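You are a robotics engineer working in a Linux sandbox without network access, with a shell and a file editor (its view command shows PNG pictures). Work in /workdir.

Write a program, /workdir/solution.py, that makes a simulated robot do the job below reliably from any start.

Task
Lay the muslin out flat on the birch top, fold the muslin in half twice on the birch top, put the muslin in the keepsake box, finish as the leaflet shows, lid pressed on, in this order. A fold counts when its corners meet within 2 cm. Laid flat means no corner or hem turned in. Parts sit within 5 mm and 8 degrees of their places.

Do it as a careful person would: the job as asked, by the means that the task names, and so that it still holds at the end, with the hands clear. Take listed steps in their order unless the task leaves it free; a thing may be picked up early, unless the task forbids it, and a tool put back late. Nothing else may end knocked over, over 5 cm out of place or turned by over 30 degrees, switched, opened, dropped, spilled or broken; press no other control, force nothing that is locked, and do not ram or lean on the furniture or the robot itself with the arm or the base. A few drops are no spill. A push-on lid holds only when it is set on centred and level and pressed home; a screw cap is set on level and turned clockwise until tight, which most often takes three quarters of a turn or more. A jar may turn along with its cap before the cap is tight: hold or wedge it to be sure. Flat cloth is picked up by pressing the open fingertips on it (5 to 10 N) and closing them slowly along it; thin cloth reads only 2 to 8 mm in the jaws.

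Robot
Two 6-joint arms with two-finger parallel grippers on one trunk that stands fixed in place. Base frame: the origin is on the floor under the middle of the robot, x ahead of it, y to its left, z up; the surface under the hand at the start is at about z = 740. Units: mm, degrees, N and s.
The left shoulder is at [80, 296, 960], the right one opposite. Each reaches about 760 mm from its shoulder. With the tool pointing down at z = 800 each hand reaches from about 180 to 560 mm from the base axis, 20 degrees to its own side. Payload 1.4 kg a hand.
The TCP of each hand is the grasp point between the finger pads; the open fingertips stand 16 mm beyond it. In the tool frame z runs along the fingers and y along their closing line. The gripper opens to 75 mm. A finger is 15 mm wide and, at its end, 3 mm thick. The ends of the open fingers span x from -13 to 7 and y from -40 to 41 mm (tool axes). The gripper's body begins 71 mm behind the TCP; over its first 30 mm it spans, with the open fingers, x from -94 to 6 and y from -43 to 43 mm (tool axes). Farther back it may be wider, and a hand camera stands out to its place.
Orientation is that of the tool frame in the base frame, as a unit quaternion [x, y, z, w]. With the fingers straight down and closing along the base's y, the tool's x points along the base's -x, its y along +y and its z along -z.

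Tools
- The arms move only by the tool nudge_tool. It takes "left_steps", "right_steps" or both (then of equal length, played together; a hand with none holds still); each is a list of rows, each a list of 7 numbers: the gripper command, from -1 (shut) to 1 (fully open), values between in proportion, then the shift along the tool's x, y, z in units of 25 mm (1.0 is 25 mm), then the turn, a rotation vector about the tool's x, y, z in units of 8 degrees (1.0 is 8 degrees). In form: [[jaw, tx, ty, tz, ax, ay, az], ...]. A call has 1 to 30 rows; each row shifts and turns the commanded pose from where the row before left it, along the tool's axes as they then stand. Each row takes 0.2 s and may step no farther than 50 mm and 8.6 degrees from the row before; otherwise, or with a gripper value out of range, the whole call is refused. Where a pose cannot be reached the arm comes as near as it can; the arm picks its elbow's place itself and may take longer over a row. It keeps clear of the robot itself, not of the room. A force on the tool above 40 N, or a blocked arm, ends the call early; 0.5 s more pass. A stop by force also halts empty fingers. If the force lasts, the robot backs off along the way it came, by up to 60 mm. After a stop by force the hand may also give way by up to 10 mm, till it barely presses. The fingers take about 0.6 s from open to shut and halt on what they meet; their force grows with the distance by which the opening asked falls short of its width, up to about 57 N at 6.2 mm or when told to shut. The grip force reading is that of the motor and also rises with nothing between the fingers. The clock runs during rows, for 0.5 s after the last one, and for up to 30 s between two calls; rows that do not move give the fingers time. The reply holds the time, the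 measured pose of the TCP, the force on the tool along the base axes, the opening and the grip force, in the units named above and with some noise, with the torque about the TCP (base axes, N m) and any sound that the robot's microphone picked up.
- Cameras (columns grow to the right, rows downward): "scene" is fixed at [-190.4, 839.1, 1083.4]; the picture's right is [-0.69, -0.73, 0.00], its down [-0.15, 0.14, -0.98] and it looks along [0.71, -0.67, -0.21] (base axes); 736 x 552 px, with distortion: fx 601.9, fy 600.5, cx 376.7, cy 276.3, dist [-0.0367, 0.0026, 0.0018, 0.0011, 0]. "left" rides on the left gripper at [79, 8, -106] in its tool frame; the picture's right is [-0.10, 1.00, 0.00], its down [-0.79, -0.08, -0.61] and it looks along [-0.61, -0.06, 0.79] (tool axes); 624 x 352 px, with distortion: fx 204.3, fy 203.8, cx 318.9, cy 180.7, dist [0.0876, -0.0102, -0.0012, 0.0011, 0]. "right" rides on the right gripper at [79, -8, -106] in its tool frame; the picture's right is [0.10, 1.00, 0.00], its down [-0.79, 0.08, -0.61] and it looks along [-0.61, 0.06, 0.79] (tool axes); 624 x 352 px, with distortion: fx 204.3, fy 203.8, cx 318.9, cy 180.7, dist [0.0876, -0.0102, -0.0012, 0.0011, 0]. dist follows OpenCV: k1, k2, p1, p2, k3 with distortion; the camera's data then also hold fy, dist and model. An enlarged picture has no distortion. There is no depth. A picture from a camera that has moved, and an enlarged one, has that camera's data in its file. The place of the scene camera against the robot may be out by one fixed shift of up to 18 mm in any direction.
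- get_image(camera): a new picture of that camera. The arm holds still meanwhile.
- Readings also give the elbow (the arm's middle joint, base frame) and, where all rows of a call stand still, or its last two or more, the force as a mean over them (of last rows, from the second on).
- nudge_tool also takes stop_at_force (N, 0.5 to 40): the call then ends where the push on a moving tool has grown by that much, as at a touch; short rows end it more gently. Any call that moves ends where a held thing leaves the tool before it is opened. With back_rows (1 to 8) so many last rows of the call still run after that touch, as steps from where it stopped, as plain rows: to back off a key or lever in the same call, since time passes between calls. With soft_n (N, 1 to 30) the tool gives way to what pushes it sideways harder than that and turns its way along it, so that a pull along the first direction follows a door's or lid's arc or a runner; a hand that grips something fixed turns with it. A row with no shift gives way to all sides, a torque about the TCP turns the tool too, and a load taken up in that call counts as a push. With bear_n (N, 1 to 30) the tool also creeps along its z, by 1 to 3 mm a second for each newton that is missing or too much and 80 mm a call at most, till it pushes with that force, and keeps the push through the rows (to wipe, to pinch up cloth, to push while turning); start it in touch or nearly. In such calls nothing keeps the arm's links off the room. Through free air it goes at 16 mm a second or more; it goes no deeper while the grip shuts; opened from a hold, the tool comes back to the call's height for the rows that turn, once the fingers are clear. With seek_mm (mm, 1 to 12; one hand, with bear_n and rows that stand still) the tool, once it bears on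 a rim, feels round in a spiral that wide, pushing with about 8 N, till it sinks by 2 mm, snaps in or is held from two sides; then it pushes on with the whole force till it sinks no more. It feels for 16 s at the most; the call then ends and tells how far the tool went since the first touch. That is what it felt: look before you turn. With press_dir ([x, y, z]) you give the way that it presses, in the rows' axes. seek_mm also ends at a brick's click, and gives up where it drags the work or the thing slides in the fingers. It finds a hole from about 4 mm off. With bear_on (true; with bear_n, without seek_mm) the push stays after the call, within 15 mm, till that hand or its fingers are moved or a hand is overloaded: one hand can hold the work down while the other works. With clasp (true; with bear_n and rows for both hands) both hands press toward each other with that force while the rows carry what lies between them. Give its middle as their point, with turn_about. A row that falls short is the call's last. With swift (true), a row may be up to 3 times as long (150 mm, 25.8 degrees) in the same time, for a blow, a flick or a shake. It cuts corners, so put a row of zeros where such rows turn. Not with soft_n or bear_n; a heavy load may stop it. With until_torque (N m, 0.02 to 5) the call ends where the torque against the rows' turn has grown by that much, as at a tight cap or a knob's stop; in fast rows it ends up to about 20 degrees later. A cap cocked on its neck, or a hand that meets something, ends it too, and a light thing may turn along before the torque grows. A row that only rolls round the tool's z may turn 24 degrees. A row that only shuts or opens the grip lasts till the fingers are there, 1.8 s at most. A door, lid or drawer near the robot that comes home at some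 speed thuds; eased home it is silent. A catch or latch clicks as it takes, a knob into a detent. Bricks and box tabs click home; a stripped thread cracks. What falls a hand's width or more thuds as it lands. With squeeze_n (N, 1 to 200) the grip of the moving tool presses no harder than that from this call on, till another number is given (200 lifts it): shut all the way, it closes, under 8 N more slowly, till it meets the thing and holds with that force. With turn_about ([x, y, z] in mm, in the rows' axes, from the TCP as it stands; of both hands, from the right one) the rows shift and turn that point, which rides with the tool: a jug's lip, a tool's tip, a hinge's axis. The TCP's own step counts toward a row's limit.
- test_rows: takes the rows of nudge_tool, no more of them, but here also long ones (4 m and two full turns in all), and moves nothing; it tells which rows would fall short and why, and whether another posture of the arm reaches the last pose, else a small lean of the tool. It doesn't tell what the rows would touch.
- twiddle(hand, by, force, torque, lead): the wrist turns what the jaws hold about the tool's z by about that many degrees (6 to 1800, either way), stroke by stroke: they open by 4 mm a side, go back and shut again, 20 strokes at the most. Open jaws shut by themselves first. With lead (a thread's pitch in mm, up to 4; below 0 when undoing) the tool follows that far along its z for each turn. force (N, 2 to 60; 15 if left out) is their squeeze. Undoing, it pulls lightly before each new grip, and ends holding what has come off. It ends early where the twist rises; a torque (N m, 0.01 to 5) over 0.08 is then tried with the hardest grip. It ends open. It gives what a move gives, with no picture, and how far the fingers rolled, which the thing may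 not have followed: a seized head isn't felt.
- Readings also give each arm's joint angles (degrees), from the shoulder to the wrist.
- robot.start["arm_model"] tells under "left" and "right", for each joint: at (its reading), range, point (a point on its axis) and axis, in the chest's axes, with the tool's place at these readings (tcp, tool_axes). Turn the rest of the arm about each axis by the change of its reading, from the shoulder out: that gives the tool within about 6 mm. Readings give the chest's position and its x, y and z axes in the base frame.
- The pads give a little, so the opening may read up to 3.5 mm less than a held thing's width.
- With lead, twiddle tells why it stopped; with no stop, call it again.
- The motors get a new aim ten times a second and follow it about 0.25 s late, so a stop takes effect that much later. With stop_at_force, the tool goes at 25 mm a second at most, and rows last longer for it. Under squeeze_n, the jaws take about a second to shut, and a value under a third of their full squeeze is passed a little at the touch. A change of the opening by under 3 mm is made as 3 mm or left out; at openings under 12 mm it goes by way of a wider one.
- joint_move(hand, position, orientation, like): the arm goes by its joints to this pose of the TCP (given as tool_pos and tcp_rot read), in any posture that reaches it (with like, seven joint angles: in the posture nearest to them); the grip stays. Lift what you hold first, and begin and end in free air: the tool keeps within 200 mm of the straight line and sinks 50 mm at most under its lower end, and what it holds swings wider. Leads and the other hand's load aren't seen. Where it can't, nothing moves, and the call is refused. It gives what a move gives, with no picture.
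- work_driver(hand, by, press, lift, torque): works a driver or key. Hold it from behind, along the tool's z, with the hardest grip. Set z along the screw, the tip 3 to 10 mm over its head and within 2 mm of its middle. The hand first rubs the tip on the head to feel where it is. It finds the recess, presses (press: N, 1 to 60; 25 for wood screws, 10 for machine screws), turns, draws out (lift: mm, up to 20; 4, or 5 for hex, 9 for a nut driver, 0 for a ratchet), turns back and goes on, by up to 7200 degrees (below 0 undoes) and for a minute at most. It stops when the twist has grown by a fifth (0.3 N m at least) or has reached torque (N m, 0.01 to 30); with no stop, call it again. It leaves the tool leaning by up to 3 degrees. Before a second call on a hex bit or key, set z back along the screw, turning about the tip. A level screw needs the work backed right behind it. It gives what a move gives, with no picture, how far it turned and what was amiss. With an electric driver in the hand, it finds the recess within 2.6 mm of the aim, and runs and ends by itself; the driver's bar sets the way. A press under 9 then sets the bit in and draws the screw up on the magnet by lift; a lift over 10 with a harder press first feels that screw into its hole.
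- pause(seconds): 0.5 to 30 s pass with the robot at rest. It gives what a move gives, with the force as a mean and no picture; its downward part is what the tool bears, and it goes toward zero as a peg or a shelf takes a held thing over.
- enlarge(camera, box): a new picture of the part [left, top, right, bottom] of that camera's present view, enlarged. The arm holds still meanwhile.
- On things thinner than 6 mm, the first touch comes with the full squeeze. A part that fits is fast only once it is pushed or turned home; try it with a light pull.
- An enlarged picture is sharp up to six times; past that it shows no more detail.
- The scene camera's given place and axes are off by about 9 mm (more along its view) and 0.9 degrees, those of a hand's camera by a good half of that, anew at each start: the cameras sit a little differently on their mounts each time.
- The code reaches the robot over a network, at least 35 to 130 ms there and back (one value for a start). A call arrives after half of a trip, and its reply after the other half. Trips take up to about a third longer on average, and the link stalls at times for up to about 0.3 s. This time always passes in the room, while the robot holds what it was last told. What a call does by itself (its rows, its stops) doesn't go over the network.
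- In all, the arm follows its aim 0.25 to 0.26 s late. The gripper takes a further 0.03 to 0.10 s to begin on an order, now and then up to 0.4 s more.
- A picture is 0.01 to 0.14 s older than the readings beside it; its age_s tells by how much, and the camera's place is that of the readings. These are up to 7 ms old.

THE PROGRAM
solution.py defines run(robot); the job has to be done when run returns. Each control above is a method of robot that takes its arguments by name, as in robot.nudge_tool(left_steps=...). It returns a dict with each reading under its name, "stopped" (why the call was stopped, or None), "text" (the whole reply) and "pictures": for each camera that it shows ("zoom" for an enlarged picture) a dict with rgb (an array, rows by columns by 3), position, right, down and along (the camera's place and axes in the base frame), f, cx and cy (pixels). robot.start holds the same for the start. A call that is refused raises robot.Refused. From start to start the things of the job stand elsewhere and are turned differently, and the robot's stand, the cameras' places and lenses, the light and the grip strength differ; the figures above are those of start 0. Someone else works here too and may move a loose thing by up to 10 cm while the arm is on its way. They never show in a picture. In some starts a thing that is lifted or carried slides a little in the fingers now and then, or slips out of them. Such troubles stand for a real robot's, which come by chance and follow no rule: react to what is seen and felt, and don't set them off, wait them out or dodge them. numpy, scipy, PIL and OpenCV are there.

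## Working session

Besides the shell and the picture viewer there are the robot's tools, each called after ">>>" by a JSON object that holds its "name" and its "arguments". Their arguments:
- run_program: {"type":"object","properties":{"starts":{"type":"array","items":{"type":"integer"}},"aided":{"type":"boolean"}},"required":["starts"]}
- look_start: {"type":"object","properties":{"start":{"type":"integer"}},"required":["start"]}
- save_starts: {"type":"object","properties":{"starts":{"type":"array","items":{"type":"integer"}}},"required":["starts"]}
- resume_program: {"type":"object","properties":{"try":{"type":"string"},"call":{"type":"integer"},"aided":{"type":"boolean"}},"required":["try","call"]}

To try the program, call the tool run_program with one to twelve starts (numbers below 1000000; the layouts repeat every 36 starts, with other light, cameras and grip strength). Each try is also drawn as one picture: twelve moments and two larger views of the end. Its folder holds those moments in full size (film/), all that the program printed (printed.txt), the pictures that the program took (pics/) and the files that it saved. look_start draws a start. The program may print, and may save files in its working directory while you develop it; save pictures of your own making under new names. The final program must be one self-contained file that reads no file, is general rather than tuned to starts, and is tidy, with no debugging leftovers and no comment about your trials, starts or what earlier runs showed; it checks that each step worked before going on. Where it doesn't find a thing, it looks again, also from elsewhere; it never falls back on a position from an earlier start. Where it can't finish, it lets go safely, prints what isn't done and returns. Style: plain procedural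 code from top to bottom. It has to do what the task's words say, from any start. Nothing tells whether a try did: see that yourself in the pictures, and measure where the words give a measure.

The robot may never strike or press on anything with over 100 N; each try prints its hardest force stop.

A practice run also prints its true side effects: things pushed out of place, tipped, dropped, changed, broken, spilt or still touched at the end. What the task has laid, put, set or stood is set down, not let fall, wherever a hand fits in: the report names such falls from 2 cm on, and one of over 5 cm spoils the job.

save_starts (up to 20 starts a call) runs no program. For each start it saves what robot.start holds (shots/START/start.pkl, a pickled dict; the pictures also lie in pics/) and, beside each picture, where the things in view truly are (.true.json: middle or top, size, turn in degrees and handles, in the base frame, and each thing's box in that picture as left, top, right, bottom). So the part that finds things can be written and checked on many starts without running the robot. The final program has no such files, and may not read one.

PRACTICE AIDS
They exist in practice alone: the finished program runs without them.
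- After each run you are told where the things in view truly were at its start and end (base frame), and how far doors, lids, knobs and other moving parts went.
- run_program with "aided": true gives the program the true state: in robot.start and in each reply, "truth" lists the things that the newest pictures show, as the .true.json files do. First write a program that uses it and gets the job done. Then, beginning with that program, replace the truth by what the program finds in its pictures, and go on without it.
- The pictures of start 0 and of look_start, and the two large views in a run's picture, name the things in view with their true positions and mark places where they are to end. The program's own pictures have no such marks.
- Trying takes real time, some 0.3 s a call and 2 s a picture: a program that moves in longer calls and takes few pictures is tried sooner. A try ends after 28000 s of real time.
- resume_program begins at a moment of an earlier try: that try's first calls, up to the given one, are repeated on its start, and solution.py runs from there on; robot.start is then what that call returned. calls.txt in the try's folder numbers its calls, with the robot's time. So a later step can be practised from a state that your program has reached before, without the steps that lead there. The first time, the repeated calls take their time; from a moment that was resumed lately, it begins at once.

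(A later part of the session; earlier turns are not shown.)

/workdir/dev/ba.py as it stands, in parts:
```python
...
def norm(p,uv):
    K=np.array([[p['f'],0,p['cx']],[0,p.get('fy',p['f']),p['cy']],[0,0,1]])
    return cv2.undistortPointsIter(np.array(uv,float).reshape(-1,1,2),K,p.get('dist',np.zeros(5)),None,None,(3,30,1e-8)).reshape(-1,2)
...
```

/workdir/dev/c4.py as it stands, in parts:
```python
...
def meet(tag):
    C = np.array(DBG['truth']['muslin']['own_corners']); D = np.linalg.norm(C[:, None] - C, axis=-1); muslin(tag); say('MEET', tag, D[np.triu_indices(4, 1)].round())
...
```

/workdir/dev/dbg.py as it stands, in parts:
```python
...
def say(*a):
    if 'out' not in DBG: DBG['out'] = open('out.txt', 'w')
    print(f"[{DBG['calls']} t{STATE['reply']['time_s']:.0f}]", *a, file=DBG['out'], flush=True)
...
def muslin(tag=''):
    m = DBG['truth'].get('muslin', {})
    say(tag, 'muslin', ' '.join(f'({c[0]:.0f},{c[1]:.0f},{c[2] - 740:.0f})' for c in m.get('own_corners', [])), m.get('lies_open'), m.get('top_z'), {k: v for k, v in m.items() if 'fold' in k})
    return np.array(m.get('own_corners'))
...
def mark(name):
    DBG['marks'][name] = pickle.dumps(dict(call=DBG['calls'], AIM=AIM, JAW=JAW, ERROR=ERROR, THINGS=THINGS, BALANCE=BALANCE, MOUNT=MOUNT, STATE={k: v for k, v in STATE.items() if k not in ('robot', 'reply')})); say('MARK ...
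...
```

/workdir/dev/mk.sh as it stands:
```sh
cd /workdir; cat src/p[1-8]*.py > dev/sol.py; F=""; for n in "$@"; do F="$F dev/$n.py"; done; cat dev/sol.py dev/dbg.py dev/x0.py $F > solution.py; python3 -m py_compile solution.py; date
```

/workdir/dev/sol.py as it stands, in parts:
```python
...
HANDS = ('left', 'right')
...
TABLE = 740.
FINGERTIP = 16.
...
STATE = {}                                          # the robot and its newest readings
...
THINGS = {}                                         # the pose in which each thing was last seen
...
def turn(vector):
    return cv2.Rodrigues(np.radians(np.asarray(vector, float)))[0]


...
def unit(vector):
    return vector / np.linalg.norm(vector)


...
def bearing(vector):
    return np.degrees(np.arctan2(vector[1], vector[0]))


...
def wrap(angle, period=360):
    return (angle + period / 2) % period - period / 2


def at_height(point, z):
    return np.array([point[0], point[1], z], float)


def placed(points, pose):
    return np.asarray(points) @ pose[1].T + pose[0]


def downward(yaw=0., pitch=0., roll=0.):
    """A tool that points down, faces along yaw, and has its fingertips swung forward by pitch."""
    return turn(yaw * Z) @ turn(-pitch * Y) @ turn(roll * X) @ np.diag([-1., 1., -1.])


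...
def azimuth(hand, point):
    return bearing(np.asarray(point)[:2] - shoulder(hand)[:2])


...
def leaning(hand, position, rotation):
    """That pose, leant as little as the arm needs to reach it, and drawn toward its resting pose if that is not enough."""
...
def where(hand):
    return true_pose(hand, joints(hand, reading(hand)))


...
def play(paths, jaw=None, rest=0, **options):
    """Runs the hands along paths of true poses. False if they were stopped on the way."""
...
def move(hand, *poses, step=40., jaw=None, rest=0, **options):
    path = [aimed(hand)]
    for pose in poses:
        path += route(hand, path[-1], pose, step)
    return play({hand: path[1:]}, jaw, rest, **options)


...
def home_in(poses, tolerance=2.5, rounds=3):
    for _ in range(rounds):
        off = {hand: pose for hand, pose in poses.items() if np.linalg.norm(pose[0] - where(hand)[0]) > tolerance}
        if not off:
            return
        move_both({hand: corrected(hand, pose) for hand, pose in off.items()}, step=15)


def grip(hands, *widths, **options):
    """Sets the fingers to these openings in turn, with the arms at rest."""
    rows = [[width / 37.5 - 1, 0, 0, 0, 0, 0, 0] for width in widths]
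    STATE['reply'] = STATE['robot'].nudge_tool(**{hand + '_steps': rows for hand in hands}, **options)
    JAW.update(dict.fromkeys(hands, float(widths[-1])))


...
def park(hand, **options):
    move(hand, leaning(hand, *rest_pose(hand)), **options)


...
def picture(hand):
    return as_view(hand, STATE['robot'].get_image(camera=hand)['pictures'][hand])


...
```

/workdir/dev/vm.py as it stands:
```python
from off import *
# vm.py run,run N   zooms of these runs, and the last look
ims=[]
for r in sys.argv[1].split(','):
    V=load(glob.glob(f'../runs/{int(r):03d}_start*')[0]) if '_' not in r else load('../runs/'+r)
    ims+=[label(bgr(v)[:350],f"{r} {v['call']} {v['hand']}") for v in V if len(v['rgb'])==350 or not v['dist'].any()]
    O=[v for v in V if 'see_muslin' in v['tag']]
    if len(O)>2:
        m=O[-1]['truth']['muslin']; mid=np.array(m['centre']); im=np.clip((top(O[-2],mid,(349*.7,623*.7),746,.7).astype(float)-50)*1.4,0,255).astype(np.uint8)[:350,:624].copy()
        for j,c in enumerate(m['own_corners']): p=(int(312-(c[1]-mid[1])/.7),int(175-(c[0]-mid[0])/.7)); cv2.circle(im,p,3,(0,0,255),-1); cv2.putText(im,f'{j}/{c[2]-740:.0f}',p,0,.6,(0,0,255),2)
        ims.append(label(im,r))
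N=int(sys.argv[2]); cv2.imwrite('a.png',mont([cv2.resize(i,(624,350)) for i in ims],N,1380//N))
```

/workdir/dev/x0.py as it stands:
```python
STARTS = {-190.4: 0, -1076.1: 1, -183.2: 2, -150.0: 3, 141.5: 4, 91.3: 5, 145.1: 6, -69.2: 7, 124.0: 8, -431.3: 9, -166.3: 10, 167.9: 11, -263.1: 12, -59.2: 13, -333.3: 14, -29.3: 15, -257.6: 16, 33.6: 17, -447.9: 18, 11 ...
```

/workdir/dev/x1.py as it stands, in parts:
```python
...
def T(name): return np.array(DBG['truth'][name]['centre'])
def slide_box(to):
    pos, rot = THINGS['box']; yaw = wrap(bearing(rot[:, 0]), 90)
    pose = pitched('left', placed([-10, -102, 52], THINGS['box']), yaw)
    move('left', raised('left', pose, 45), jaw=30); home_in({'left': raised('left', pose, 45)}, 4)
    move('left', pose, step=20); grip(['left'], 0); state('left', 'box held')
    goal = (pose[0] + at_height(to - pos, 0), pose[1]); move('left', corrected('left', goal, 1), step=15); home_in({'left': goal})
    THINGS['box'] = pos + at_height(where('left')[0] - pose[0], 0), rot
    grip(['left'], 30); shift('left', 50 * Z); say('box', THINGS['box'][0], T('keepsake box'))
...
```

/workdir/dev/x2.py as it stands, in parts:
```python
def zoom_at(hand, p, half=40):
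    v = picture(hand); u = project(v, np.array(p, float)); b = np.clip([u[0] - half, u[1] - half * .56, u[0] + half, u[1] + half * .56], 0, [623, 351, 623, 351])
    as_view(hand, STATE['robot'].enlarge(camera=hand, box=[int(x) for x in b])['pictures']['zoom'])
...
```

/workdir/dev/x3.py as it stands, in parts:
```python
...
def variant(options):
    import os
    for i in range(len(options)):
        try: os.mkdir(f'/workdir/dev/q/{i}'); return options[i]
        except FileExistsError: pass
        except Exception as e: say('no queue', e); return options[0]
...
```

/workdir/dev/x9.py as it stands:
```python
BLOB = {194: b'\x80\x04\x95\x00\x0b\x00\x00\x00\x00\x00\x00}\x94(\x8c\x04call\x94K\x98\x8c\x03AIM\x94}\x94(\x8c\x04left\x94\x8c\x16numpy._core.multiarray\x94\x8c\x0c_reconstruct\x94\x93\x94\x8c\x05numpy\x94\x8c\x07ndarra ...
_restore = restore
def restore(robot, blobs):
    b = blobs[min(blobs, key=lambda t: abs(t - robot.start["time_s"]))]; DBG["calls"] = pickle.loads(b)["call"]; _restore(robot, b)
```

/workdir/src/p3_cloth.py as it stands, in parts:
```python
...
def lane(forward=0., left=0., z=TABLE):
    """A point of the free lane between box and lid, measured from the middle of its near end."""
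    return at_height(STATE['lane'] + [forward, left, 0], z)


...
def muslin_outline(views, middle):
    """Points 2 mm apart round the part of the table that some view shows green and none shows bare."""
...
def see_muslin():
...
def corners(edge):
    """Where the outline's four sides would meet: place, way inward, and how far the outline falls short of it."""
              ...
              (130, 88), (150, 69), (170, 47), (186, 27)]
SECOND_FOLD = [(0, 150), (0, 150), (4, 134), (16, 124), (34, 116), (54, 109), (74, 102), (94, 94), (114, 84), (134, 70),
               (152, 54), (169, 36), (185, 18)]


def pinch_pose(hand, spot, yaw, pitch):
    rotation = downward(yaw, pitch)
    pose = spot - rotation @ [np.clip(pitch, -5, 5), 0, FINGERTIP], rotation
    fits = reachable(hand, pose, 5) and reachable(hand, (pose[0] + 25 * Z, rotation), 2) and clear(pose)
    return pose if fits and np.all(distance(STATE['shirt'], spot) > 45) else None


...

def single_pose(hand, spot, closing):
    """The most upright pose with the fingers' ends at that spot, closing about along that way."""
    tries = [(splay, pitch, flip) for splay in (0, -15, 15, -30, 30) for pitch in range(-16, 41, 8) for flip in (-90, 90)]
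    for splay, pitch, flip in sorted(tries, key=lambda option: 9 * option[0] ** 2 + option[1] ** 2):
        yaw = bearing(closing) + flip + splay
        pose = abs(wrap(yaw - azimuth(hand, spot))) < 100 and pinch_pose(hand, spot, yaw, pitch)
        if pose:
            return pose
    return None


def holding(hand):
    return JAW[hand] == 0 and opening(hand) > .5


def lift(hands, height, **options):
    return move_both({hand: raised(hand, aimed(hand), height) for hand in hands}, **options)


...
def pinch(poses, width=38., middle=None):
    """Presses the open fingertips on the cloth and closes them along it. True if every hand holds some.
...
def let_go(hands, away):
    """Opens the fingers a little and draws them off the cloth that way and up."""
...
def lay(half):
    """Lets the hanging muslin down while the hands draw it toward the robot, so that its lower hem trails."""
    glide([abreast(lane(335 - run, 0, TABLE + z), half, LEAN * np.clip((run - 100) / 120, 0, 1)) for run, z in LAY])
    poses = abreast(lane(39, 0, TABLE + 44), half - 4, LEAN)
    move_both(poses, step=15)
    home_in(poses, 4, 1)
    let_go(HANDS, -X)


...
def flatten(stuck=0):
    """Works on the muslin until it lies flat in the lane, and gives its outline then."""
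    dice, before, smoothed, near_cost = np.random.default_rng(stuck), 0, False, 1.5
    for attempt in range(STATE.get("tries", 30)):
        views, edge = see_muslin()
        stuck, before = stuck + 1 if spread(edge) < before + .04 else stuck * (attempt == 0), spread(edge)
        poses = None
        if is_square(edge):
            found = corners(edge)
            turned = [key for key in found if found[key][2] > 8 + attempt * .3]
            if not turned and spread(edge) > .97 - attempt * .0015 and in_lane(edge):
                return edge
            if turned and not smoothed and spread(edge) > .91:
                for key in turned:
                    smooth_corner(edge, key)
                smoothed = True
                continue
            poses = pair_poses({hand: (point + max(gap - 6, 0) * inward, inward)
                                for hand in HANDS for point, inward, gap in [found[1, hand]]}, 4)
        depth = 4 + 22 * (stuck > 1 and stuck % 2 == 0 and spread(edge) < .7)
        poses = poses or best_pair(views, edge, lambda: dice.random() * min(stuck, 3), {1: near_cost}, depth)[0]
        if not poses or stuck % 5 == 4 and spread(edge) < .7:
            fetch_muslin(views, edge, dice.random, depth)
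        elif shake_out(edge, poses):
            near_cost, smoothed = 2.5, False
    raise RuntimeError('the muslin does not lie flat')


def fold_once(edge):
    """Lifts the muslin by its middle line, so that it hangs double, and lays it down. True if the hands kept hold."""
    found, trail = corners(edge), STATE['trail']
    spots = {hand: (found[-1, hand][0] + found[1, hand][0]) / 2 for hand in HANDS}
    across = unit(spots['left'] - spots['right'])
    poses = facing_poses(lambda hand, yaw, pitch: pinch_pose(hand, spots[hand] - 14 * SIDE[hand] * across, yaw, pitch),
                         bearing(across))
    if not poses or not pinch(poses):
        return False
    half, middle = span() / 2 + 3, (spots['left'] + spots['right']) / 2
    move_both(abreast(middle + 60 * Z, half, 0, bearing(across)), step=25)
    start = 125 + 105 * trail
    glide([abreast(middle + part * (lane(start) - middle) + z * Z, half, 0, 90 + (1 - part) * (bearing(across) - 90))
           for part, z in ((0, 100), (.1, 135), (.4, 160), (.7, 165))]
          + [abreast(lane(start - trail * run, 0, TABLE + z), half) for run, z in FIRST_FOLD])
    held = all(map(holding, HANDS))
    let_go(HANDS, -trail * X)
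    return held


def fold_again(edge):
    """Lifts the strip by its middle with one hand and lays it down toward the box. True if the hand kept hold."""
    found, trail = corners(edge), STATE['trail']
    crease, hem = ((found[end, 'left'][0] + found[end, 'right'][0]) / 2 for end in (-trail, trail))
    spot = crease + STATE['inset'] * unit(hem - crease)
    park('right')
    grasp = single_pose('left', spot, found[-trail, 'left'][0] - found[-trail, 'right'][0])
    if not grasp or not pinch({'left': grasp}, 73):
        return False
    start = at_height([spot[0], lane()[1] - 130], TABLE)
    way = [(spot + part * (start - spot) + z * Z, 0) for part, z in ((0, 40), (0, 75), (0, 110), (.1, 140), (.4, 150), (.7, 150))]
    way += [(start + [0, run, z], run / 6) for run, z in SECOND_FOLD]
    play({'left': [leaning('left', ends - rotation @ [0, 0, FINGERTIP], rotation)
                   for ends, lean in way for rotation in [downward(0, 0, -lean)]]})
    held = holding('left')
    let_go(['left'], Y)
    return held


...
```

View /workdir/dev/a.png

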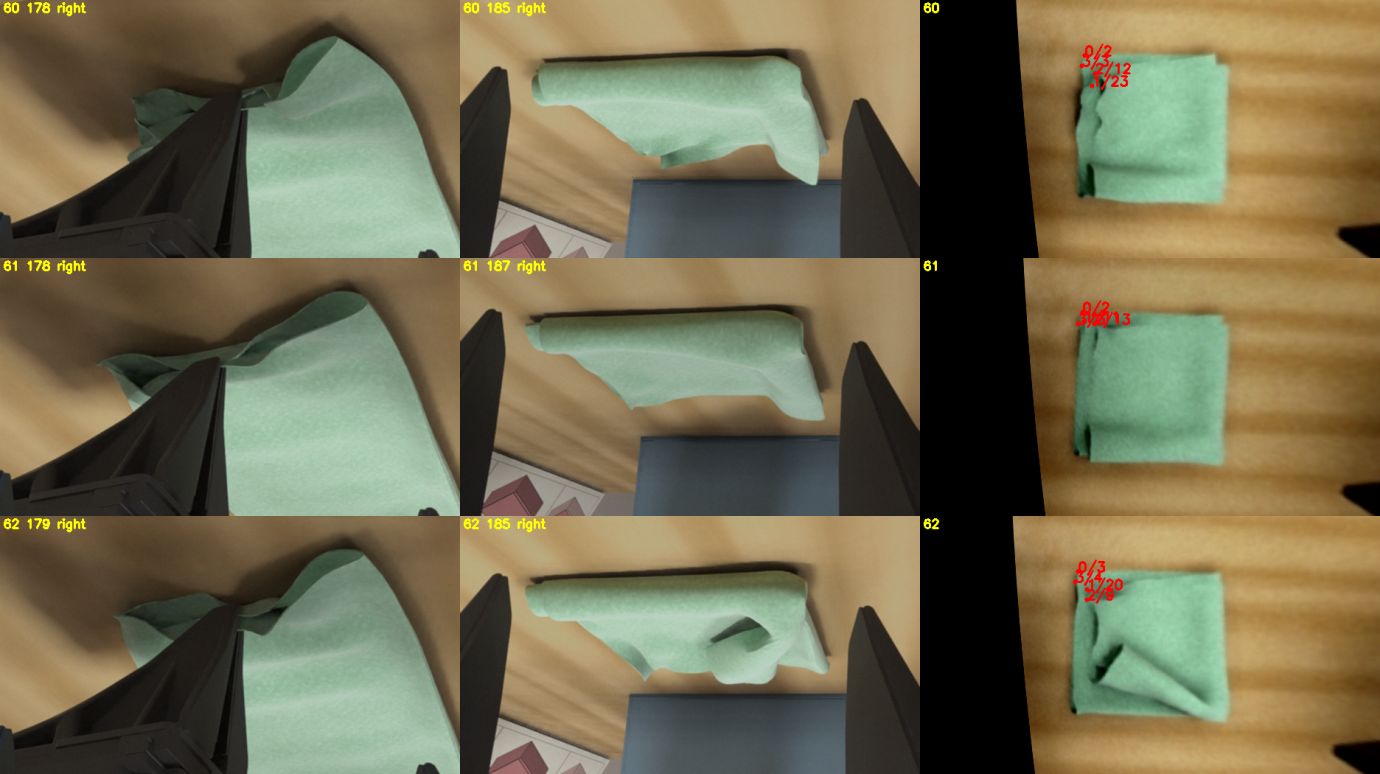

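```bash
cd /workdir
cp src/p3_cloth.py dev/p3_v4.py
python3 - <<'E'
s=open('/workdir/src/p3_cloth.py').read()
s=s.replace('''SECOND_FOLD = [(0, 150), (0, 150), (4, 134), (16, 124), (34, 116), (54, 109), (74, 102), (94, 94), (114, 84), (134, 70),
               (152, 54), (169, 36), (185, 18)]
''','''FOLD_UP = [(.02, 25, -5), (.06, 42, -3), (.12, 60, 0), (.2, 76, 0), (.3, 90, 3), (.4, 98, 9), (.5, 100, 17)]
FOLD_DOWN = [(.58, 96, 26), (.66, 89, 34), (.74, 80, 43), (.82, 69, 51), (.89, 57, 57), (.95, 44, 57), (1, 24, 57)]
''')
s=s.replace('''def pinch_pose(hand, spot, yaw, pitch):
    rotation = downward(yaw, pitch)
''','''def pinch_pose(hand, spot, yaw, pitch, roll=0):
    rotation = downward(yaw, pitch, roll)
''')
s=s.replace('''def single_pose(hand, spot, closing):
    """The most upright pose with the fingers' ends at that spot, closing about along that way."""''','''def single_pose(hand, spot, inward, scoop=0):
    """The most upright pose with the fingers' ends at that spot, closing about along inward; scoop dips the outer one."""''')
s=s.replace('''        yaw = bearing(closing) + flip + splay
        pose = abs(wrap(yaw - azimuth(hand, spot))) < 100 and pinch_pose(hand, spot, yaw, pitch)''','''        yaw = bearing(inward) + flip + splay
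        pose = abs(wrap(yaw - azimuth(hand, spot))) < 100 and pinch_pose(hand, spot, yaw, pitch, -scoop * flip / 90)''')
s=s.replace("found, trail = corners(edge), STATE['trail']\n    spots","found = corners(edge)\n    spots").replace("start = 125 + 105 * trail\n    glide","glide").replace("lane(start) - middle","lane(230) - middle").replace("lane(start - trail * run","lane(230 - run").replace("let_go(HANDS, -trail * X)","let_go(HANDS, -X)")
i=s.index('def fold_again')
s=s[:i]+'''def finger_ends_at(hand, ends, rotation):
    return leaning(hand, ends - rotation @ [0, 0, FINGERTIP], rotation)


def far_left_corner(edge, axes):
    """Where the outline's left end and the far side next to it lie, along those axes."""
    local = edge @ axes
    end = local[local[:, 1] > local[:, 1].max() - 50]
    far = np.percentile(end[:, 0], 90)
    return np.array([far, np.percentile(end[abs(end[:, 0] - far + 50) < 35, 1], 50), 0])


def fold_again(edge):
    """Scoops up the strip's right end, draws it clear of the box, and turns it over onto the left end."""
    found = corners(edge)
    right, left = (found[-1, hand][0] * .48 + found[1, hand][0] * .52 for hand in HANDS[::-1])
    along = unit(left - right)
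    yaw = bearing(along) - 90
    park('right')
    grasp = single_pose('left', right + 18 * along, along, STATE['scoop'])
    if not grasp or not pinch({'left': grasp}, 46):
        return False
    pull = max(left[1] - THINGS['box'][0][1] + 245, 10)
    move('left', finger_ends_at('left', right + (18 - pull) * along + 12 * Z, downward(yaw, 0, 5)), step=15, rest=1)
    start = at_height(placed([0, 0, FINGERTIP], where('left')), TABLE)

    def arc(goal, way):
        return [finger_ends_at('left', start + part * (goal - start) + z * Z, downward(yaw, 0, -lean)) for part, z, lean in way]

    play({'left': arc(start + 245 * along, FOLD_UP)}, rest=2)
    seen = muslin_outline([picture('left')], left)
    axes = turn(yaw * Z)
    end = left + axes @ (far_left_corner(seen, axes) - far_left_corner(edge, axes))
    lip = np.linalg.norm(left - right) - (end - start) @ along
    goal = end - (lip - STATE['extra']) * along + axes @ [6, 0, 0]
    say('   end', end, 'lip', round(lip), 'pull', round(pull), 'start', start); muslin('mid')
    poses = arc(goal, FOLD_DOWN)
    play({'left': poses})
    home_in({'left': poses[-1]})
    held = holding('left')
    let_go(['left'], along)
    return held


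def stow_muslin(edge):
    """Scoops up the folded muslin by its last crease and lays it in the front of the box."""
    found = corners(edge)
    near, far = found[-1, 'right'][0], found[1, 'right'][0]
    inward = np.cross(Z, unit(far - near))
    park('right')
    width, depth, scoop, kind = STATE['stow']
    grasp = single_pose('left', (near + far) / 2 + depth * inward, inward, scoop)
    if not grasp or not pinch({'left': grasp}, width):
        return False
    box = THINGS['box']
    way = [(grasp[0] + [0, y, z], grasp[1]) for y, z in ((5, 40), (25, 90), (55, 140))]
    if kind == 'rim':
        way += [(placed([-25, y, z], box), box[1] @ downward()) for y, z in ((-130, 190), (-60, 170), (0, 125), (40, 80), (62, 36))]
    else:
        way += [(placed([-25, y, z], box), box[1] @ downward(0, 0, roll)) for y, z, roll in
                ((-130, 225, 0), (40, 225, 0), (68, 215, 0), (68, 160, 0), (62, 140, 0), (45, 128, 0), (20, 116, 5), (-10, 96, 10), (-38, 70, 15), (-58, 36, 15))]
    move('left', *(leaning('left', *pose) for pose in way), step=22)
    held = holding('left')
    grip(['left'], 30)
    lift(['left'], 110, step=30)
    return held
'''
open('/workdir/src/p3_cloth.py','w').write(s)
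E
cat > dev/e33.py <<'E'
def main(robot):
    restore(robot, BLOB); v = variant([(7, 3, (40, 14, 7, 'rim')), (9, 3, (40, 14, 7, 'in')), (7, 3, (34, 12, 0, 'rim')), (9, 3, (46, 18, 12, 'in'))]); say('variant', v); STATE.update(folding=1, scoop=v[0], extra=v[1], stow=v[2])
    picture('left'); park('right'); slide_box(THINGS['box'][0] + 50 * Y); views, edge = see_muslin(); meet('start')
    fold_again(edge); views, edge = see_muslin(); meet('twice'); mark('twice')
    stow_muslin(edge)
    move('left', leaning('left', placed([-20, 0, 200], THINGS['box']), downward(0, 10)), jaw=75, rest=2); zoom_at('left', placed([0, 0, 10], THINGS['box']), 130); meet('stowed'); mark('stowed'); say(T('keepsake box'))
E
rm -rf dev/q; mkdir dev/q; chmod 777 dev/q; bash dev/mk.sh x1 c4 x2 x3 x9 e33
```

```text
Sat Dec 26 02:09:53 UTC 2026
```

>>> {"name": "resume_program", "arguments": {"try": "043_start0", "call": 152, "aided": true}}

```text
start 0: the program ran to its end; ended at 261 s after 46 calls; force stops 0; side effects: none; picture: runs/063_start0/film.png
truly, at the start (base frame, mm): muslin middle [444.0, 51.0, 758.0], its own corners [[354.0, 88.0, 747.0], [394.0, 5.0, 741.0], [508.0, -1.0, 742.0], [453.0, 124.0, 741.0]], 21% lying open; birch top top [536.0, -5.0, 740.0], turned -90.0 degrees; keepsake box inside top [375.0, 315.0, 744.0], turned -90.0 degrees; little tray middle [563.0, -230.0, 756.0], turned -98.0 degrees; tooth tin middle [582.0, -390.0, 757.0], turned 61.0 degrees; toy brick middle [463.0, -378.0, 758.0], turned -91.0 degrees; keepsake lid middle [376.0, -148.0, 769.0], turned -102.0 degrees; room light switch middle [300.0, -483.0, 1150.0], slid to -0.0 (shut 0.0, open 4.0); keepsake box middle [375.0, 315.0, 775.0], turned -90.0 degrees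; lid board middle [434.0, -245.0, 743.0], turned -98.0 degrees
truly, at the end (base frame, mm): muslin middle [349.0, 452.0, 754.0], its own corners [[417.0, 376.0, 745.0], [399.0, 438.0, 751.0], [415.0, 464.0, 752.0], [408.0, 370.0, 749.0]], 27% lying open; birch top top [536.0, -5.0, 740.0], turned -90.0 degrees; keepsake box inside top [373.0, 422.0, 744.0], turned -90.0 degrees; little tray middle [563.0, -230.0, 756.0], turned -98.0 degrees; tooth tin middle [582.0, -390.0, 757.0], turned 61.0 degrees; toy brick middle [463.0, -378.0, 758.0], turned -91.0 degrees; keepsake lid middle [313.0, -239.0, 769.0], turned -90.0 degrees; keepsake box middle [373.0, 422.0, 775.0], turned -90.0 degrees; room light switch middle [300.0, -483.0, 1150.0], slid to -0.0 (shut 0.0, open 4.0); lid board middle [434.0, -245.0, 743.0], turned -98.0 degrees; leaflet middle [749.0, 470.0, 873.0], turned -90.0 degrees
truly, parts that move: room light switch slides from 0 (shut) to 4 (open) mm: -0 at the start, -0 to -0 on the way, -0 at the end; pink kit box left lid wing turns from 90 (shut) to 0 (open) degrees: 0 at the start, 0 to 0 on the way, 0 at the end; pink kit box left back ear turns from 90 (shut) to 0 (open) degrees: 0 at the start, 0 to 0 on the way, 0 at the end; pink kit box left front ear turns from 90 (shut) to 0 (open) degrees: -0 at the start, -0 to -0 on the way, -0 at the end; pink kit box left side turns from 90 (shut) to 0 (open) degrees: -0 at the start, -0 to -0 on the way, -0 at the end; pink kit box front wall turns from 90 (shut) to 0 (open) degrees: -0 at the start, -0 to -0 on the way, -0 at the end; pink kit box inner wall turns from 90 (shut) to 0 (open) degrees: -0 at the start, -0 to -0 on the way, -0 at the end; pink kit box back wall turns from 90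 (shut) to 0 (open) degrees: -0 at the start, -0 to -0 on the way, -0 at the end
```

>>> {"name": "resume_program", "arguments": {"try": "043_start0", "call": 152, "aided": true}}

```text
start 0: the program ran to its end; ended at 264 s after 48 calls; force stops 0; side effects: none; picture: runs/064_start0/film.png
truly, at the start (base frame, mm): muslin middle [444.0, 51.0, 758.0], its own corners [[354.0, 88.0, 747.0], [394.0, 5.0, 741.0], [508.0, -1.0, 742.0], [453.0, 124.0, 741.0]], 21% lying open; birch top top [536.0, -5.0, 740.0], turned -90.0 degrees; keepsake box inside top [375.0, 315.0, 744.0], turned -90.0 degrees; little tray middle [563.0, -230.0, 756.0], turned -98.0 degrees; tooth tin middle [582.0, -390.0, 757.0], turned 61.0 degrees; toy brick middle [463.0, -378.0, 758.0], turned -91.0 degrees; keepsake lid middle [376.0, -148.0, 769.0], turned -102.0 degrees; room light switch middle [300.0, -483.0, 1150.0], slid to -0.0 (shut 0.0, open 4.0); keepsake box middle [375.0, 315.0, 775.0], turned -90.0 degrees; lid board middle [434.0, -245.0, 743.0], turned -98.0 degrees
truly, at the end (base frame, mm): muslin middle [340.0, 443.0, 761.0], its own corners [[332.0, 368.0, 745.0], [317.0, 480.0, 750.0], [444.0, 455.0, 745.0], [412.0, 474.0, 748.0]], 24% lying open; birch top top [536.0, -5.0, 740.0], turned -90.0 degrees; keepsake box inside top [373.0, 423.0, 744.0], turned -90.0 degrees; little tray middle [563.0, -230.0, 756.0], turned -98.0 degrees; tooth tin middle [582.0, -390.0, 757.0], turned 61.0 degrees; toy brick middle [463.0, -378.0, 758.0], turned -91.0 degrees; keepsake lid middle [313.0, -239.0, 769.0], turned -90.0 degrees; keepsake box middle [373.0, 423.0, 775.0], turned -90.0 degrees; room light switch middle [300.0, -483.0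, 1150.0], slid to -0.0 (shut 0.0, open 4.0); lid board middle [434.0, -245.0, 743.0], turned -98.0 degrees; leaflet middle [749.0, 470.0, 873.0], turned -90.0 degrees
truly, parts that move: room light switch slides from 0 (shut) to 4 (open) mm: -0 at the start, -0 to -0 on the way, -0 at the end; pink kit box left lid wing turns from 90 (shut) to 0 (open) degrees: 0 at the start, 0 to 0 on the way, 0 at the end; pink kit box left back ear turns from 90 (shut) to 0 (open) degrees: 0 at the start, 0 to 0 on the way, 0 at the end; pink kit box left front ear turns from 90 (shut) to 0 (open) degrees: -0 at the start, -0 to -0 on the way, -0 at the end; pink kit box left side turns from 90 (shut) to 0 (open) degrees: -0 at the start, -0 to -0 on the way, -0 at the end; pink kit box front wall turns from 90 (shut) to 0 (open) degrees: -0 at the start, -0 to -0 on the way, -0 at the end; pink kit box inner wall turns from 90 (shut) to 0 (open) degrees: -0 at the start, -0 to -0 on the way, -0 at the end; pink kit box back wall turns from 90 (shut) to 0 (open) degrees: -0 at the start, -0 to -0 on the way, -0 at the end
```

```bash
cd /workdir; for r in 063 064; do grep -E "variant|pinch|end|mid|twice|stowed|!!|Error|area" runs/$r*/out.txt | grep -v MARK | cut -c1-160; done; cd dev; python3 vm.py 63,64 2
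```

```text
[152 t194] variant (7, 3, (40, 14, 7, 'rim'))
[167 t211]    area 0.51 size [138. 279.] gaps [4. 4. 3. 6.] off [125. 131.   7.   6.]
[175 t224]   pinch True [(1.6, 56.6), (74.4, 0.1)] (array([370., -30., 756.]), 0, 7)
[178 t228]    end [371.9 188.2 740. ] lip 10 pull 49 start [374.4 -77.1 740. ]
[178 t228] mid muslin (434,186,5) (430,58,90) (430,54,84) (424,188,4) 0.34 839.0 {}
[184 t237]    area 0.24 size [142.5 133.5] gaps [3. 4. 3. 6.] off [127. 177.   1. 130.]
[184 t237] twice muslin (435,186,1) (438,185,8) (434,183,9) (426,188,1) 0.25 771.0 {}
[184 t237] MEET twice [ 8.  9.  9.  5. 14. 12.]
[192 t250]   pinch True [(2.5, 57.0), (74.4, 0.2)] (array([371.,  71., 756.]), -4, 7)
[198 t260] stowed muslin (417,376,5) (399,438,11) (415,464,12) (408,370,9) 0.27 784.0 {}
[198 t260] MEET stowed [65. 88. 12. 31. 69. 94.]
[198 t260] end; real 113
[152 t194] variant (9, 3, (40, 14, 7, 'in'))
[167 t211]    area 0.51 size [138. 279.] gaps [4. 3. 3. 6.] off [125. 131.   7.   6.]
[175 t224]   pinch True [(1.6, 57.3), (74.4, 0.0)] (array([370., -30., 756.]), 0, 9)
[178 t228]    end [371.9 190.8 740. ] lip 9 pull 49 start [373.8 -74.9 740. ]
[178 t228] mid muslin (433,188,5) (428,49,87) (425,45,98) (424,190,4) 0.34 838.0 {}
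[184 t237]    area 0.25 size [142.5 138. ] gaps [1. 6. 4. 5.] off [125. 188.   2. 133.]
[184 t237] twice muslin (434,188,2) (437,186,9) (431,186,8) (425,190,1) 0.26 762.0 {}
[184 t237] MEET twice [ 8.  7.  9.  6. 15. 10.]
[193 t251]   pinch True [(1.6, 57.2), (74.4, 0.1)] (array([366.,  66., 756.]), 0, 7)
[200 t264] stowed muslin (332,368,5) (317,480,10) (444,455,5) (412,474,8) 0.24 808.0 {}
[200 t264] MEET stowed [113. 142. 133. 130.  95.  37.]
[200 t264] end; real 122
```

View /workdir/dev/a.png

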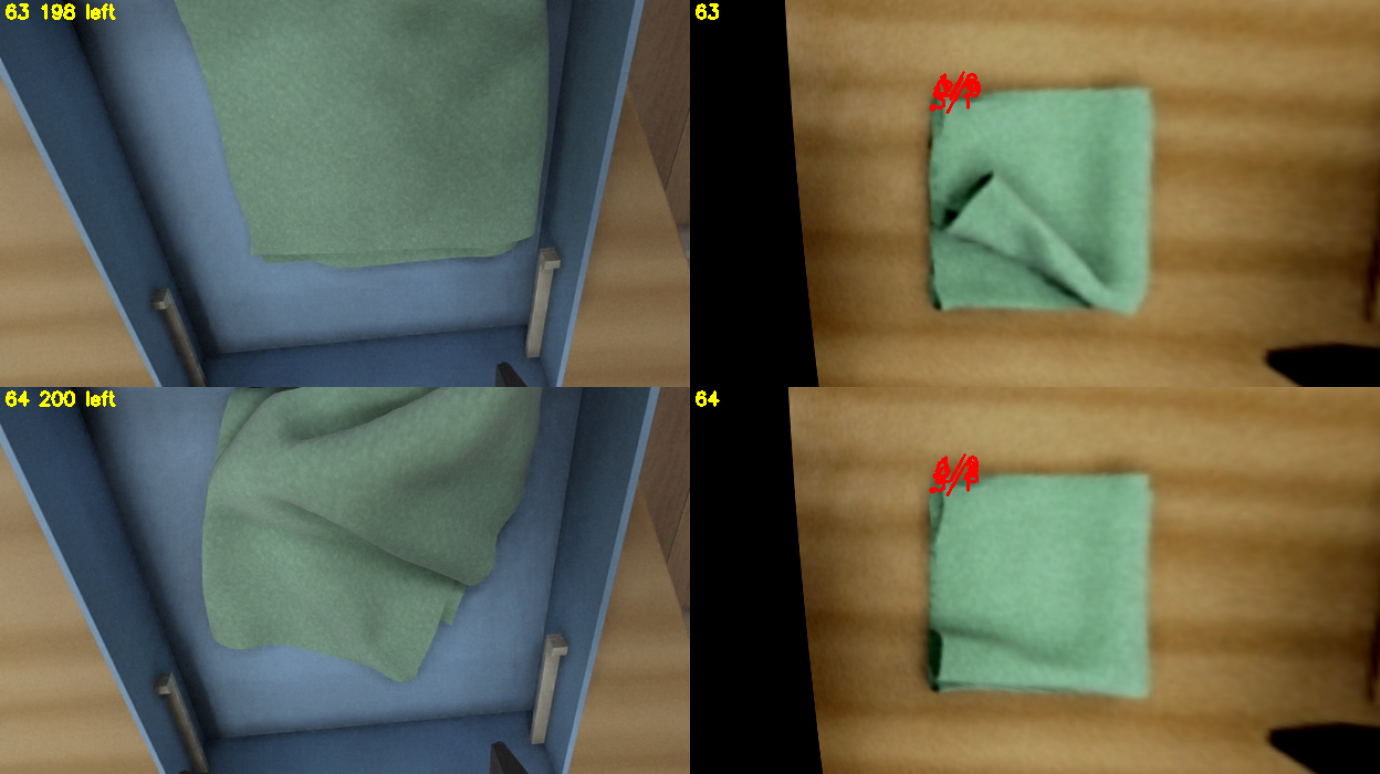

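```bash
cd /workdir
python3 - <<'E'
s=open('/workdir/src/p3_cloth.py').read()
s=s.replace("found[-1, hand][0] * .48 + found[1, hand][0] * .52","found[-1, hand][0] * (1 - STATE['part']) + found[1, hand][0] * STATE['part']")
s=s.replace("abs(end[:, 0] - far + 50) < 35","abs(end[:, 0] - far + 60) < 35")
i=s.index('def stow_muslin')
s=s[:i]+'''def stow_muslin(edge):
    """Scoops up the folded muslin by its open end, draws it over the rim and lays it in the front of the box."""
    found = corners(edge)
    near, far = found[-1, 'left'][0], found[1, 'left'][0]
    inward = np.cross(unit(far - near), Z)
    park('right')
    width, depth, scoop, part = STATE['stow']
    grasp = single_pose('left', near + part * (far - near) + depth * inward, inward, scoop)
    if not grasp or not pinch({'left': grasp}, width):
        return False
    box = THINGS['box']
    way = [(grasp[0] + [0, y, z], turn(-lean * X) @ grasp[1]) for y, z, lean in ((5, 40, 5), (10, 90, 5), (25, 140, 0))]
    way += [(placed([-25 + 135 * (part - .5), y, z], box), box[1] @ downward(0, 0, -lean))
            for y, z, lean in ((-130, 195, 0), (-70, 180, 5), (-10, 140, 15), (28, 90, 25), (48, 42, 25))]
    move('left', *(leaning('left', *pose) for pose in way[:3]), step=22); picture('left'); muslin('up')
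    move('left', *(leaning('left', *pose) for pose in way[3:]), step=22); picture('left'); muslin('in')
    held = holding('left')
    grip(['left'], 30)
    lift(['left'], 110, step=30)
    return held
'''
open('/workdir/src/p3_cloth.py','w').write(s)
s=open('/workdir/dev/e33.py').read()
import re
s=re.sub(r"variant\(\[.*?\]\); say","variant([(8, .44, (46, 18, 9, .5)), (8, .4, (46, 18, 12, .62)), (8, .44, (54, 22, 9, .62)), (8, .4, (46, 18, 7, .5))]); say",s).replace("extra=v[1]","extra=3, part=v[1]").replace("placed([-20, 0, 200], THINGS['box']), downward(0, 10)","placed([0, 0, 200], THINGS['box']), downward(0, 15)").replace("placed([0, 0, 10], THINGS['box']), 130","placed([-20, 0, 10], THINGS['box']), 130")
open('/workdir/dev/e33.py','w').write(s)
E
rm -rf dev/q; mkdir dev/q; chmod 777 dev/q; bash dev/mk.sh x1 c4 x2 x3 x9 e33
```

```text
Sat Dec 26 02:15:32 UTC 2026
```

>>> {"name": "resume_program", "arguments": {"try": "043_start0", "call": 152, "aided": true}}

```text
start 0: the program ran to its end; ended at 262 s after 50 calls; force stops 0; side effects: none; picture: runs/065_start0/film.png
truly, at the start (base frame, mm): muslin middle [444.0, 51.0, 758.0], its own corners [[354.0, 88.0, 747.0], [394.0, 5.0, 741.0], [508.0, -1.0, 742.0], [453.0, 124.0, 741.0]], 21% lying open; birch top top [536.0, -5.0, 740.0], turned -90.0 degrees; keepsake box inside top [375.0, 315.0, 744.0], turned -90.0 degrees; little tray middle [563.0, -230.0, 756.0], turned -98.0 degrees; tooth tin middle [582.0, -390.0, 757.0], turned 61.0 degrees; toy brick middle [463.0, -378.0, 758.0], turned -91.0 degrees; keepsake lid middle [376.0, -148.0, 769.0], turned -102.0 degrees; room light switch middle [300.0, -483.0, 1150.0], slid to -0.0 (shut 0.0, open 4.0); keepsake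 box middle [375.0, 315.0, 775.0], turned -90.0 degrees; lid board middle [434.0, -245.0, 743.0], turned -98.0 degrees
truly, at the end (base frame, mm): muslin middle [351.0, 433.0, 750.0], its own corners [[409.0, 499.0, 745.0], [422.0, 485.0, 751.0], [421.0, 483.0, 752.0], [398.0, 502.0, 750.0]], 25% lying open; birch top top [536.0, -5.0, 740.0], turned -90.0 degrees; keepsake box inside top [374.0, 423.0, 744.0], turned -90.0 degrees; little tray middle [563.0, -230.0, 756.0], turned -98.0 degrees; tooth tin middle [582.0, -390.0, 757.0], turned 61.0 degrees; toy brick middle [463.0, -378.0, 758.0], turned -91.0 degrees; keepsake lid middle [313.0, -239.0, 769.0], turned -90.0 degrees; keepsake box middle [374.0, 423.0, 775.0], turned -90.0 degrees; room light switch middle [300.0, -483.0, 1150.0], slid to -0.0 (shut 0.0, open 4.0); lid board middle [434.0, -245.0, 743.0], turned -98.0 degrees; leaflet middle [749.0, 470.0, 873.0], turned -90.0 degrees
truly, parts that move: room light switch slides from 0 (shut) to 4 (open) mm: -0 at the start, -0 to -0 on the way, -0 at the end; pink kit box left lid wing turns from 90 (shut) to 0 (open) degrees: 0 at the start, 0 to 0 on the way, 0 at the end; pink kit box left back ear turns from 90 (shut) to 0 (open) degrees: 0 at the start, 0 to 0 on the way, 0 at the end; pink kit box left front ear turns from 90 (shut) to 0 (open) degrees: -0 at the start, -0 to -0 on the way, -0 at the end; pink kit box left side turns from 90 (shut) to 0 (open) degrees: -0 at the start, -0 to -0 on the way, -0 at the end; pink kit box front wall turns from 90 (shut) to 0 (open) degrees: -0 at the start, -0 to -0 on the way, -0 at the end; pink kit box inner wall turns from 90 (shut) to 0 (open) degrees: -0 at the start, -0 to -0 on the way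, -0 at the end; pink kit box back wall turns from 90 (shut) to 0 (open) degrees: -0 at the start, -0 to -0 on the way, -0 at the end
```

>>> {"name": "resume_program", "arguments": {"try": "043_start0", "call": 152, "aided": true}}

```text
start 0: the program ran to its end; ended at 262 s after 50 calls; force stops 0; side effects: none; picture: runs/066_start0/film.png
truly, at the start (base frame, mm): muslin middle [444.0, 51.0, 758.0], its own corners [[354.0, 88.0, 747.0], [394.0, 5.0, 741.0], [508.0, -1.0, 742.0], [453.0, 124.0, 741.0]], 21% lying open; birch top top [536.0, -5.0, 740.0], turned -90.0 degrees; keepsake box inside top [375.0, 315.0, 744.0], turned -90.0 degrees; little tray middle [563.0, -230.0, 756.0], turned -98.0 degrees; tooth tin middle [582.0, -390.0, 757.0], turned 61.0 degrees; toy brick middle [463.0, -378.0, 758.0], turned -91.0 degrees; keepsake lid middle [376.0, -148.0, 769.0], turned -102.0 degrees; room light switch middle [300.0, -483.0, 1150.0], slid to -0.0 (shut 0.0, open 4.0); keepsake box middle [375.0, 315.0, 775.0], turned -90.0 degrees; lid board middle [434.0, -245.0, 743.0], turned -98.0 degrees
truly, at the end (base frame, mm): muslin middle [357.0, 429.0, 749.0], its own corners [[404.0, 506.0, 746.0], [392.0, 487.0, 753.0], [408.0, 495.0, 746.0], [398.0, 507.0, 747.0]], 25% lying open; birch top top [536.0, -5.0, 740.0], turned -90.0 degrees; keepsake box inside top [373.0, 423.0, 744.0], turned -89.0 degrees; little tray middle [563.0, -230.0, 756.0], turned -98.0 degrees; tooth tin middle [582.0, -390.0, 757.0], turned 61.0 degrees; toy brick middle [463.0, -378.0, 758.0], turned -91.0 degrees; keepsake lid middle [313.0, -239.0, 769.0], turned -90.0 degrees; keepsake box middle [373.0, 423.0, 775.0], turned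 -89.0 degrees; room light switch middle [300.0, -483.0, 1150.0], slid to -0.0 (shut 0.0, open 4.0); lid board middle [434.0, -245.0, 743.0], turned -98.0 degrees; leaflet middle [749.0, 470.0, 873.0], turned -90.0 degrees
truly, parts that move: room light switch slides from 0 (shut) to 4 (open) mm: -0 at the start, -0 to -0 on the way, -0 at the end; pink kit box left lid wing turns from 90 (shut) to 0 (open) degrees: 0 at the start, 0 to 0 on the way, 0 at the end; pink kit box left back ear turns from 90 (shut) to 0 (open) degrees: 0 at the start, 0 to 0 on the way, 0 at the end; pink kit box left front ear turns from 90 (shut) to 0 (open) degrees: -0 at the start, -0 to -0 on the way, -0 at the end; pink kit box left side turns from 90 (shut) to 0 (open) degrees: -0 at the start, -0 to -0 on the way, -0 at the end; pink kit box front wall turns from 90 (shut) to 0 (open) degrees: -0 at the start, -0 to -0 on the way, -0 at the end; pink kit box inner wall turns from 90 (shut) to 0 (open) degrees: -0 at the start, -0 to -0 on the way, -0 at the end; pink kit box back wall turns from 90 (shut) to 0 (open) degrees: -0 at the start, -0 to -0 on the way, -0 at the end
```

>>> {"name": "resume_program", "arguments": {"try": "043_start0", "call": 152, "aided": true}}

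```text
start 0: the program ran to its end; ended at 262 s after 50 calls; force stops 1, the hardest at 40 N; side effects: none; picture: runs/067_start0/film.png
truly, at the start (base frame, mm): muslin middle [444.0, 51.0, 758.0], its own corners [[354.0, 88.0, 747.0], [394.0, 5.0, 741.0], [508.0, -1.0, 742.0], [453.0, 124.0, 741.0]], 21% lying open; birch top top [536.0, -5.0, 740.0], turned -90.0 degrees; keepsake box inside top [375.0, 315.0, 744.0], turned -90.0 degrees; little tray middle [563.0, -230.0, 756.0], turned -98.0 degrees; tooth tin middle [582.0, -390.0, 757.0], turned 61.0 degrees; toy brick middle [463.0, -378.0, 758.0], turned -91.0 degrees; keepsake lid middle [376.0, -148.0, 769.0], turned -102.0 degrees; room light switch middle [300.0, -483.0, 1150.0], slid to -0.0 (shut 0.0, open 4.0); keepsake box middle [375.0, 315.0, 775.0], turned -90.0 degrees; lid board middle [434.0, -245.0, 743.0], turned -98.0 degrees
truly, at the end (base frame, mm): muslin middle [367.0, 447.0, 755.0], its own corners [[422.0, 506.0, 745.0], [433.0, 482.0, 745.0], [434.0, 478.0, 746.0], [406.0, 523.0, 760.0]], 23% lying open; birch top top [536.0, -5.0, 740.0], turned -90.0 degrees; keepsake box inside top [374.0, 422.0, 744.0], turned -90.0 degrees; little tray middle [563.0, -230.0, 756.0], turned -98.0 degrees; tooth tin middle [582.0, -390.0, 757.0], turned 61.0 degrees; toy brick middle [463.0, -378.0, 758.0], turned -91.0 degrees; keepsake lid middle [313.0, -239.0, 769.0], turned -90.0 degrees; keepsake box middle [374.0, 422.0, 775.0], turned -90.0 degrees; room light switch middle [300.0, -483.0, 1150.0], slid to -0.0 (shut 0.0, open 4.0); lid board middle [434.0, -245.0, 743.0], turned -98.0 degrees; leaflet middle [749.0, 470.0, 873.0], turned -90.0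 degrees
truly, parts that move: room light switch slides from 0 (shut) to 4 (open) mm: -0 at the start, -0 to -0 on the way, -0 at the end; pink kit box left lid wing turns from 90 (shut) to 0 (open) degrees: 0 at the start, 0 to 0 on the way, 0 at the end; pink kit box left back ear turns from 90 (shut) to 0 (open) degrees: 0 at the start, 0 to 0 on the way, 0 at the end; pink kit box left front ear turns from 90 (shut) to 0 (open) degrees: -0 at the start, -0 to -0 on the way, -0 at the end; pink kit box left side turns from 90 (shut) to 0 (open) degrees: -0 at the start, -0 to -0 on the way, -0 at the end; pink kit box front wall turns from 90 (shut) to 0 (open) degrees: -0 at the start, -0 to -0 on the way, -0 at the end; pink kit box inner wall turns from 90 (shut) to 0 (open) degrees: -0 at the start, -0 to -0 on the way, -0 at the end; pink kit box back wall turns from 90 (shut) to 0 (open) degrees: -0 at the start, -0 to -0 on the way, -0 at the end
```

```bash
cd /workdir; for r in 065 066 067; do grep -E "variant|pinch|end|twice|stowed|!!|Error| up | in " runs/$r*/out.txt | grep -v MARK | cut -c1-160; done; cd dev; python3 vm.py 65,66,67 4
```

```text
[152 t194] variant (8, 0.44, (46, 18, 9, 0.5))
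[175 t224]   pinch True [(1.9, 56.8), (74.4, 0.0)] (array([359., -30., 756.]), 0, 8)
[178 t228]    end [355.8 188.1 740. ] lip 11 pull 49 start [363.5 -76.9 740. ]
[184 t237] twice muslin (428,188,1) (430,179,8) (429,179,9) (419,190,2) 0.25 760.0 {}
[184 t237] MEET twice [12. 12.  9.  1. 17. 16.]
[193 t251]   pinch True [(2.5, 56.5), (74.4, 0.1)] (array([362., 172., 756.]), 0, 9)
[195 t253] up muslin (411,217,125) (423,202,138) (421,205,141) (407,213,128) 0.1 894.0 {}
[197 t257] in muslin (402,490,21) (413,480,27) (413,480,37) (387,492,21) 0.22 789.0 {}
[202 t262] stowed muslin (409,499,5) (422,485,11) (421,483,12) (398,502,10) 0.25 763.0 {}
[202 t262] MEET stowed [20. 21. 12.  2. 29. 30.]
[202 t262] end; real 99
[152 t194] variant (8, 0.4, (46, 18, 12, 0.62))
[176 t225]   pinch True [(1.6, 57.2), (74.4, 0.0)] (array([354., -30., 756.]), 0, 8)
[179 t229]    end [345.1 189.9 740. ] lip 11 pull 49 start [359.1 -75.7 740. ]
[185 t238] twice muslin (424,191,3) (401,177,6) (417,178,4) (416,192,3) 0.27 761.0 {}
[185 t238] MEET twice [27. 15.  8. 16. 21. 14.]
[193 t251]   pinch True [(2.5, 57.3), (74.4, 0.0)] (array([373., 175., 756.]), 0, 12)
[195 t253] up muslin (419,206,138) (400,194,129) (411,205,147) (409,208,137) 0.12 887.0 {}
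[197 t258] in muslin (411,483,33) (397,462,28) (405,478,43) (403,479,35) 0.22 785.0 {}
[202 t262] stowed muslin (404,506,6) (392,487,13) (408,495,6) (398,507,7) 0.25 764.0 {}
[202 t262] MEET stowed [24. 12.  6. 19. 22. 16.]
[202 t262] end; real 110
[152 t194] variant (8, 0.44, (54, 22, 9, 0.62))
[175 t224]   pinch True [(1.9, 56.7), (74.4, 0.1)] (array([360., -30., 756.]), 0, 8)
[178 t228]    end [354.2 187.3 740. ] lip 10 pull 50 start [363.5 -78.9 740. ]
[185 t238] twice muslin (427,188,2) (433,178,7) (428,179,8) (419,189,2) 0.25 761.0 {}
[185 t238] MEET twice [13. 11.  8.  5. 18. 15.]
[192 t248]   !! nudge_tool ['stopped in row 1 (left hand): the force on the tool passed its limit at 40 N (the readings are from after the stop); the commanded 
[193 t250]   pinch True [(3.4, 9.6), (74.4, 0.1)] (array([379., 168., 756.]), 2, 9)
[195 t253] up muslin (426,200,161) (433,192,159) (431,193,162) (414,202,159) 0.1 911.0 {}
[197 t257] in muslin (424,473,56) (430,464,56) (427,467,59) (405,479,55) 0.2 805.0 {}
[202 t262] stowed muslin (422,506,5) (433,482,5) (434,478,6) (406,523,20) 0.23 792.0 {}
[202 t262] MEET stowed [26. 30. 28.  4. 51. 55.]
[202 t262] end; real 102
```

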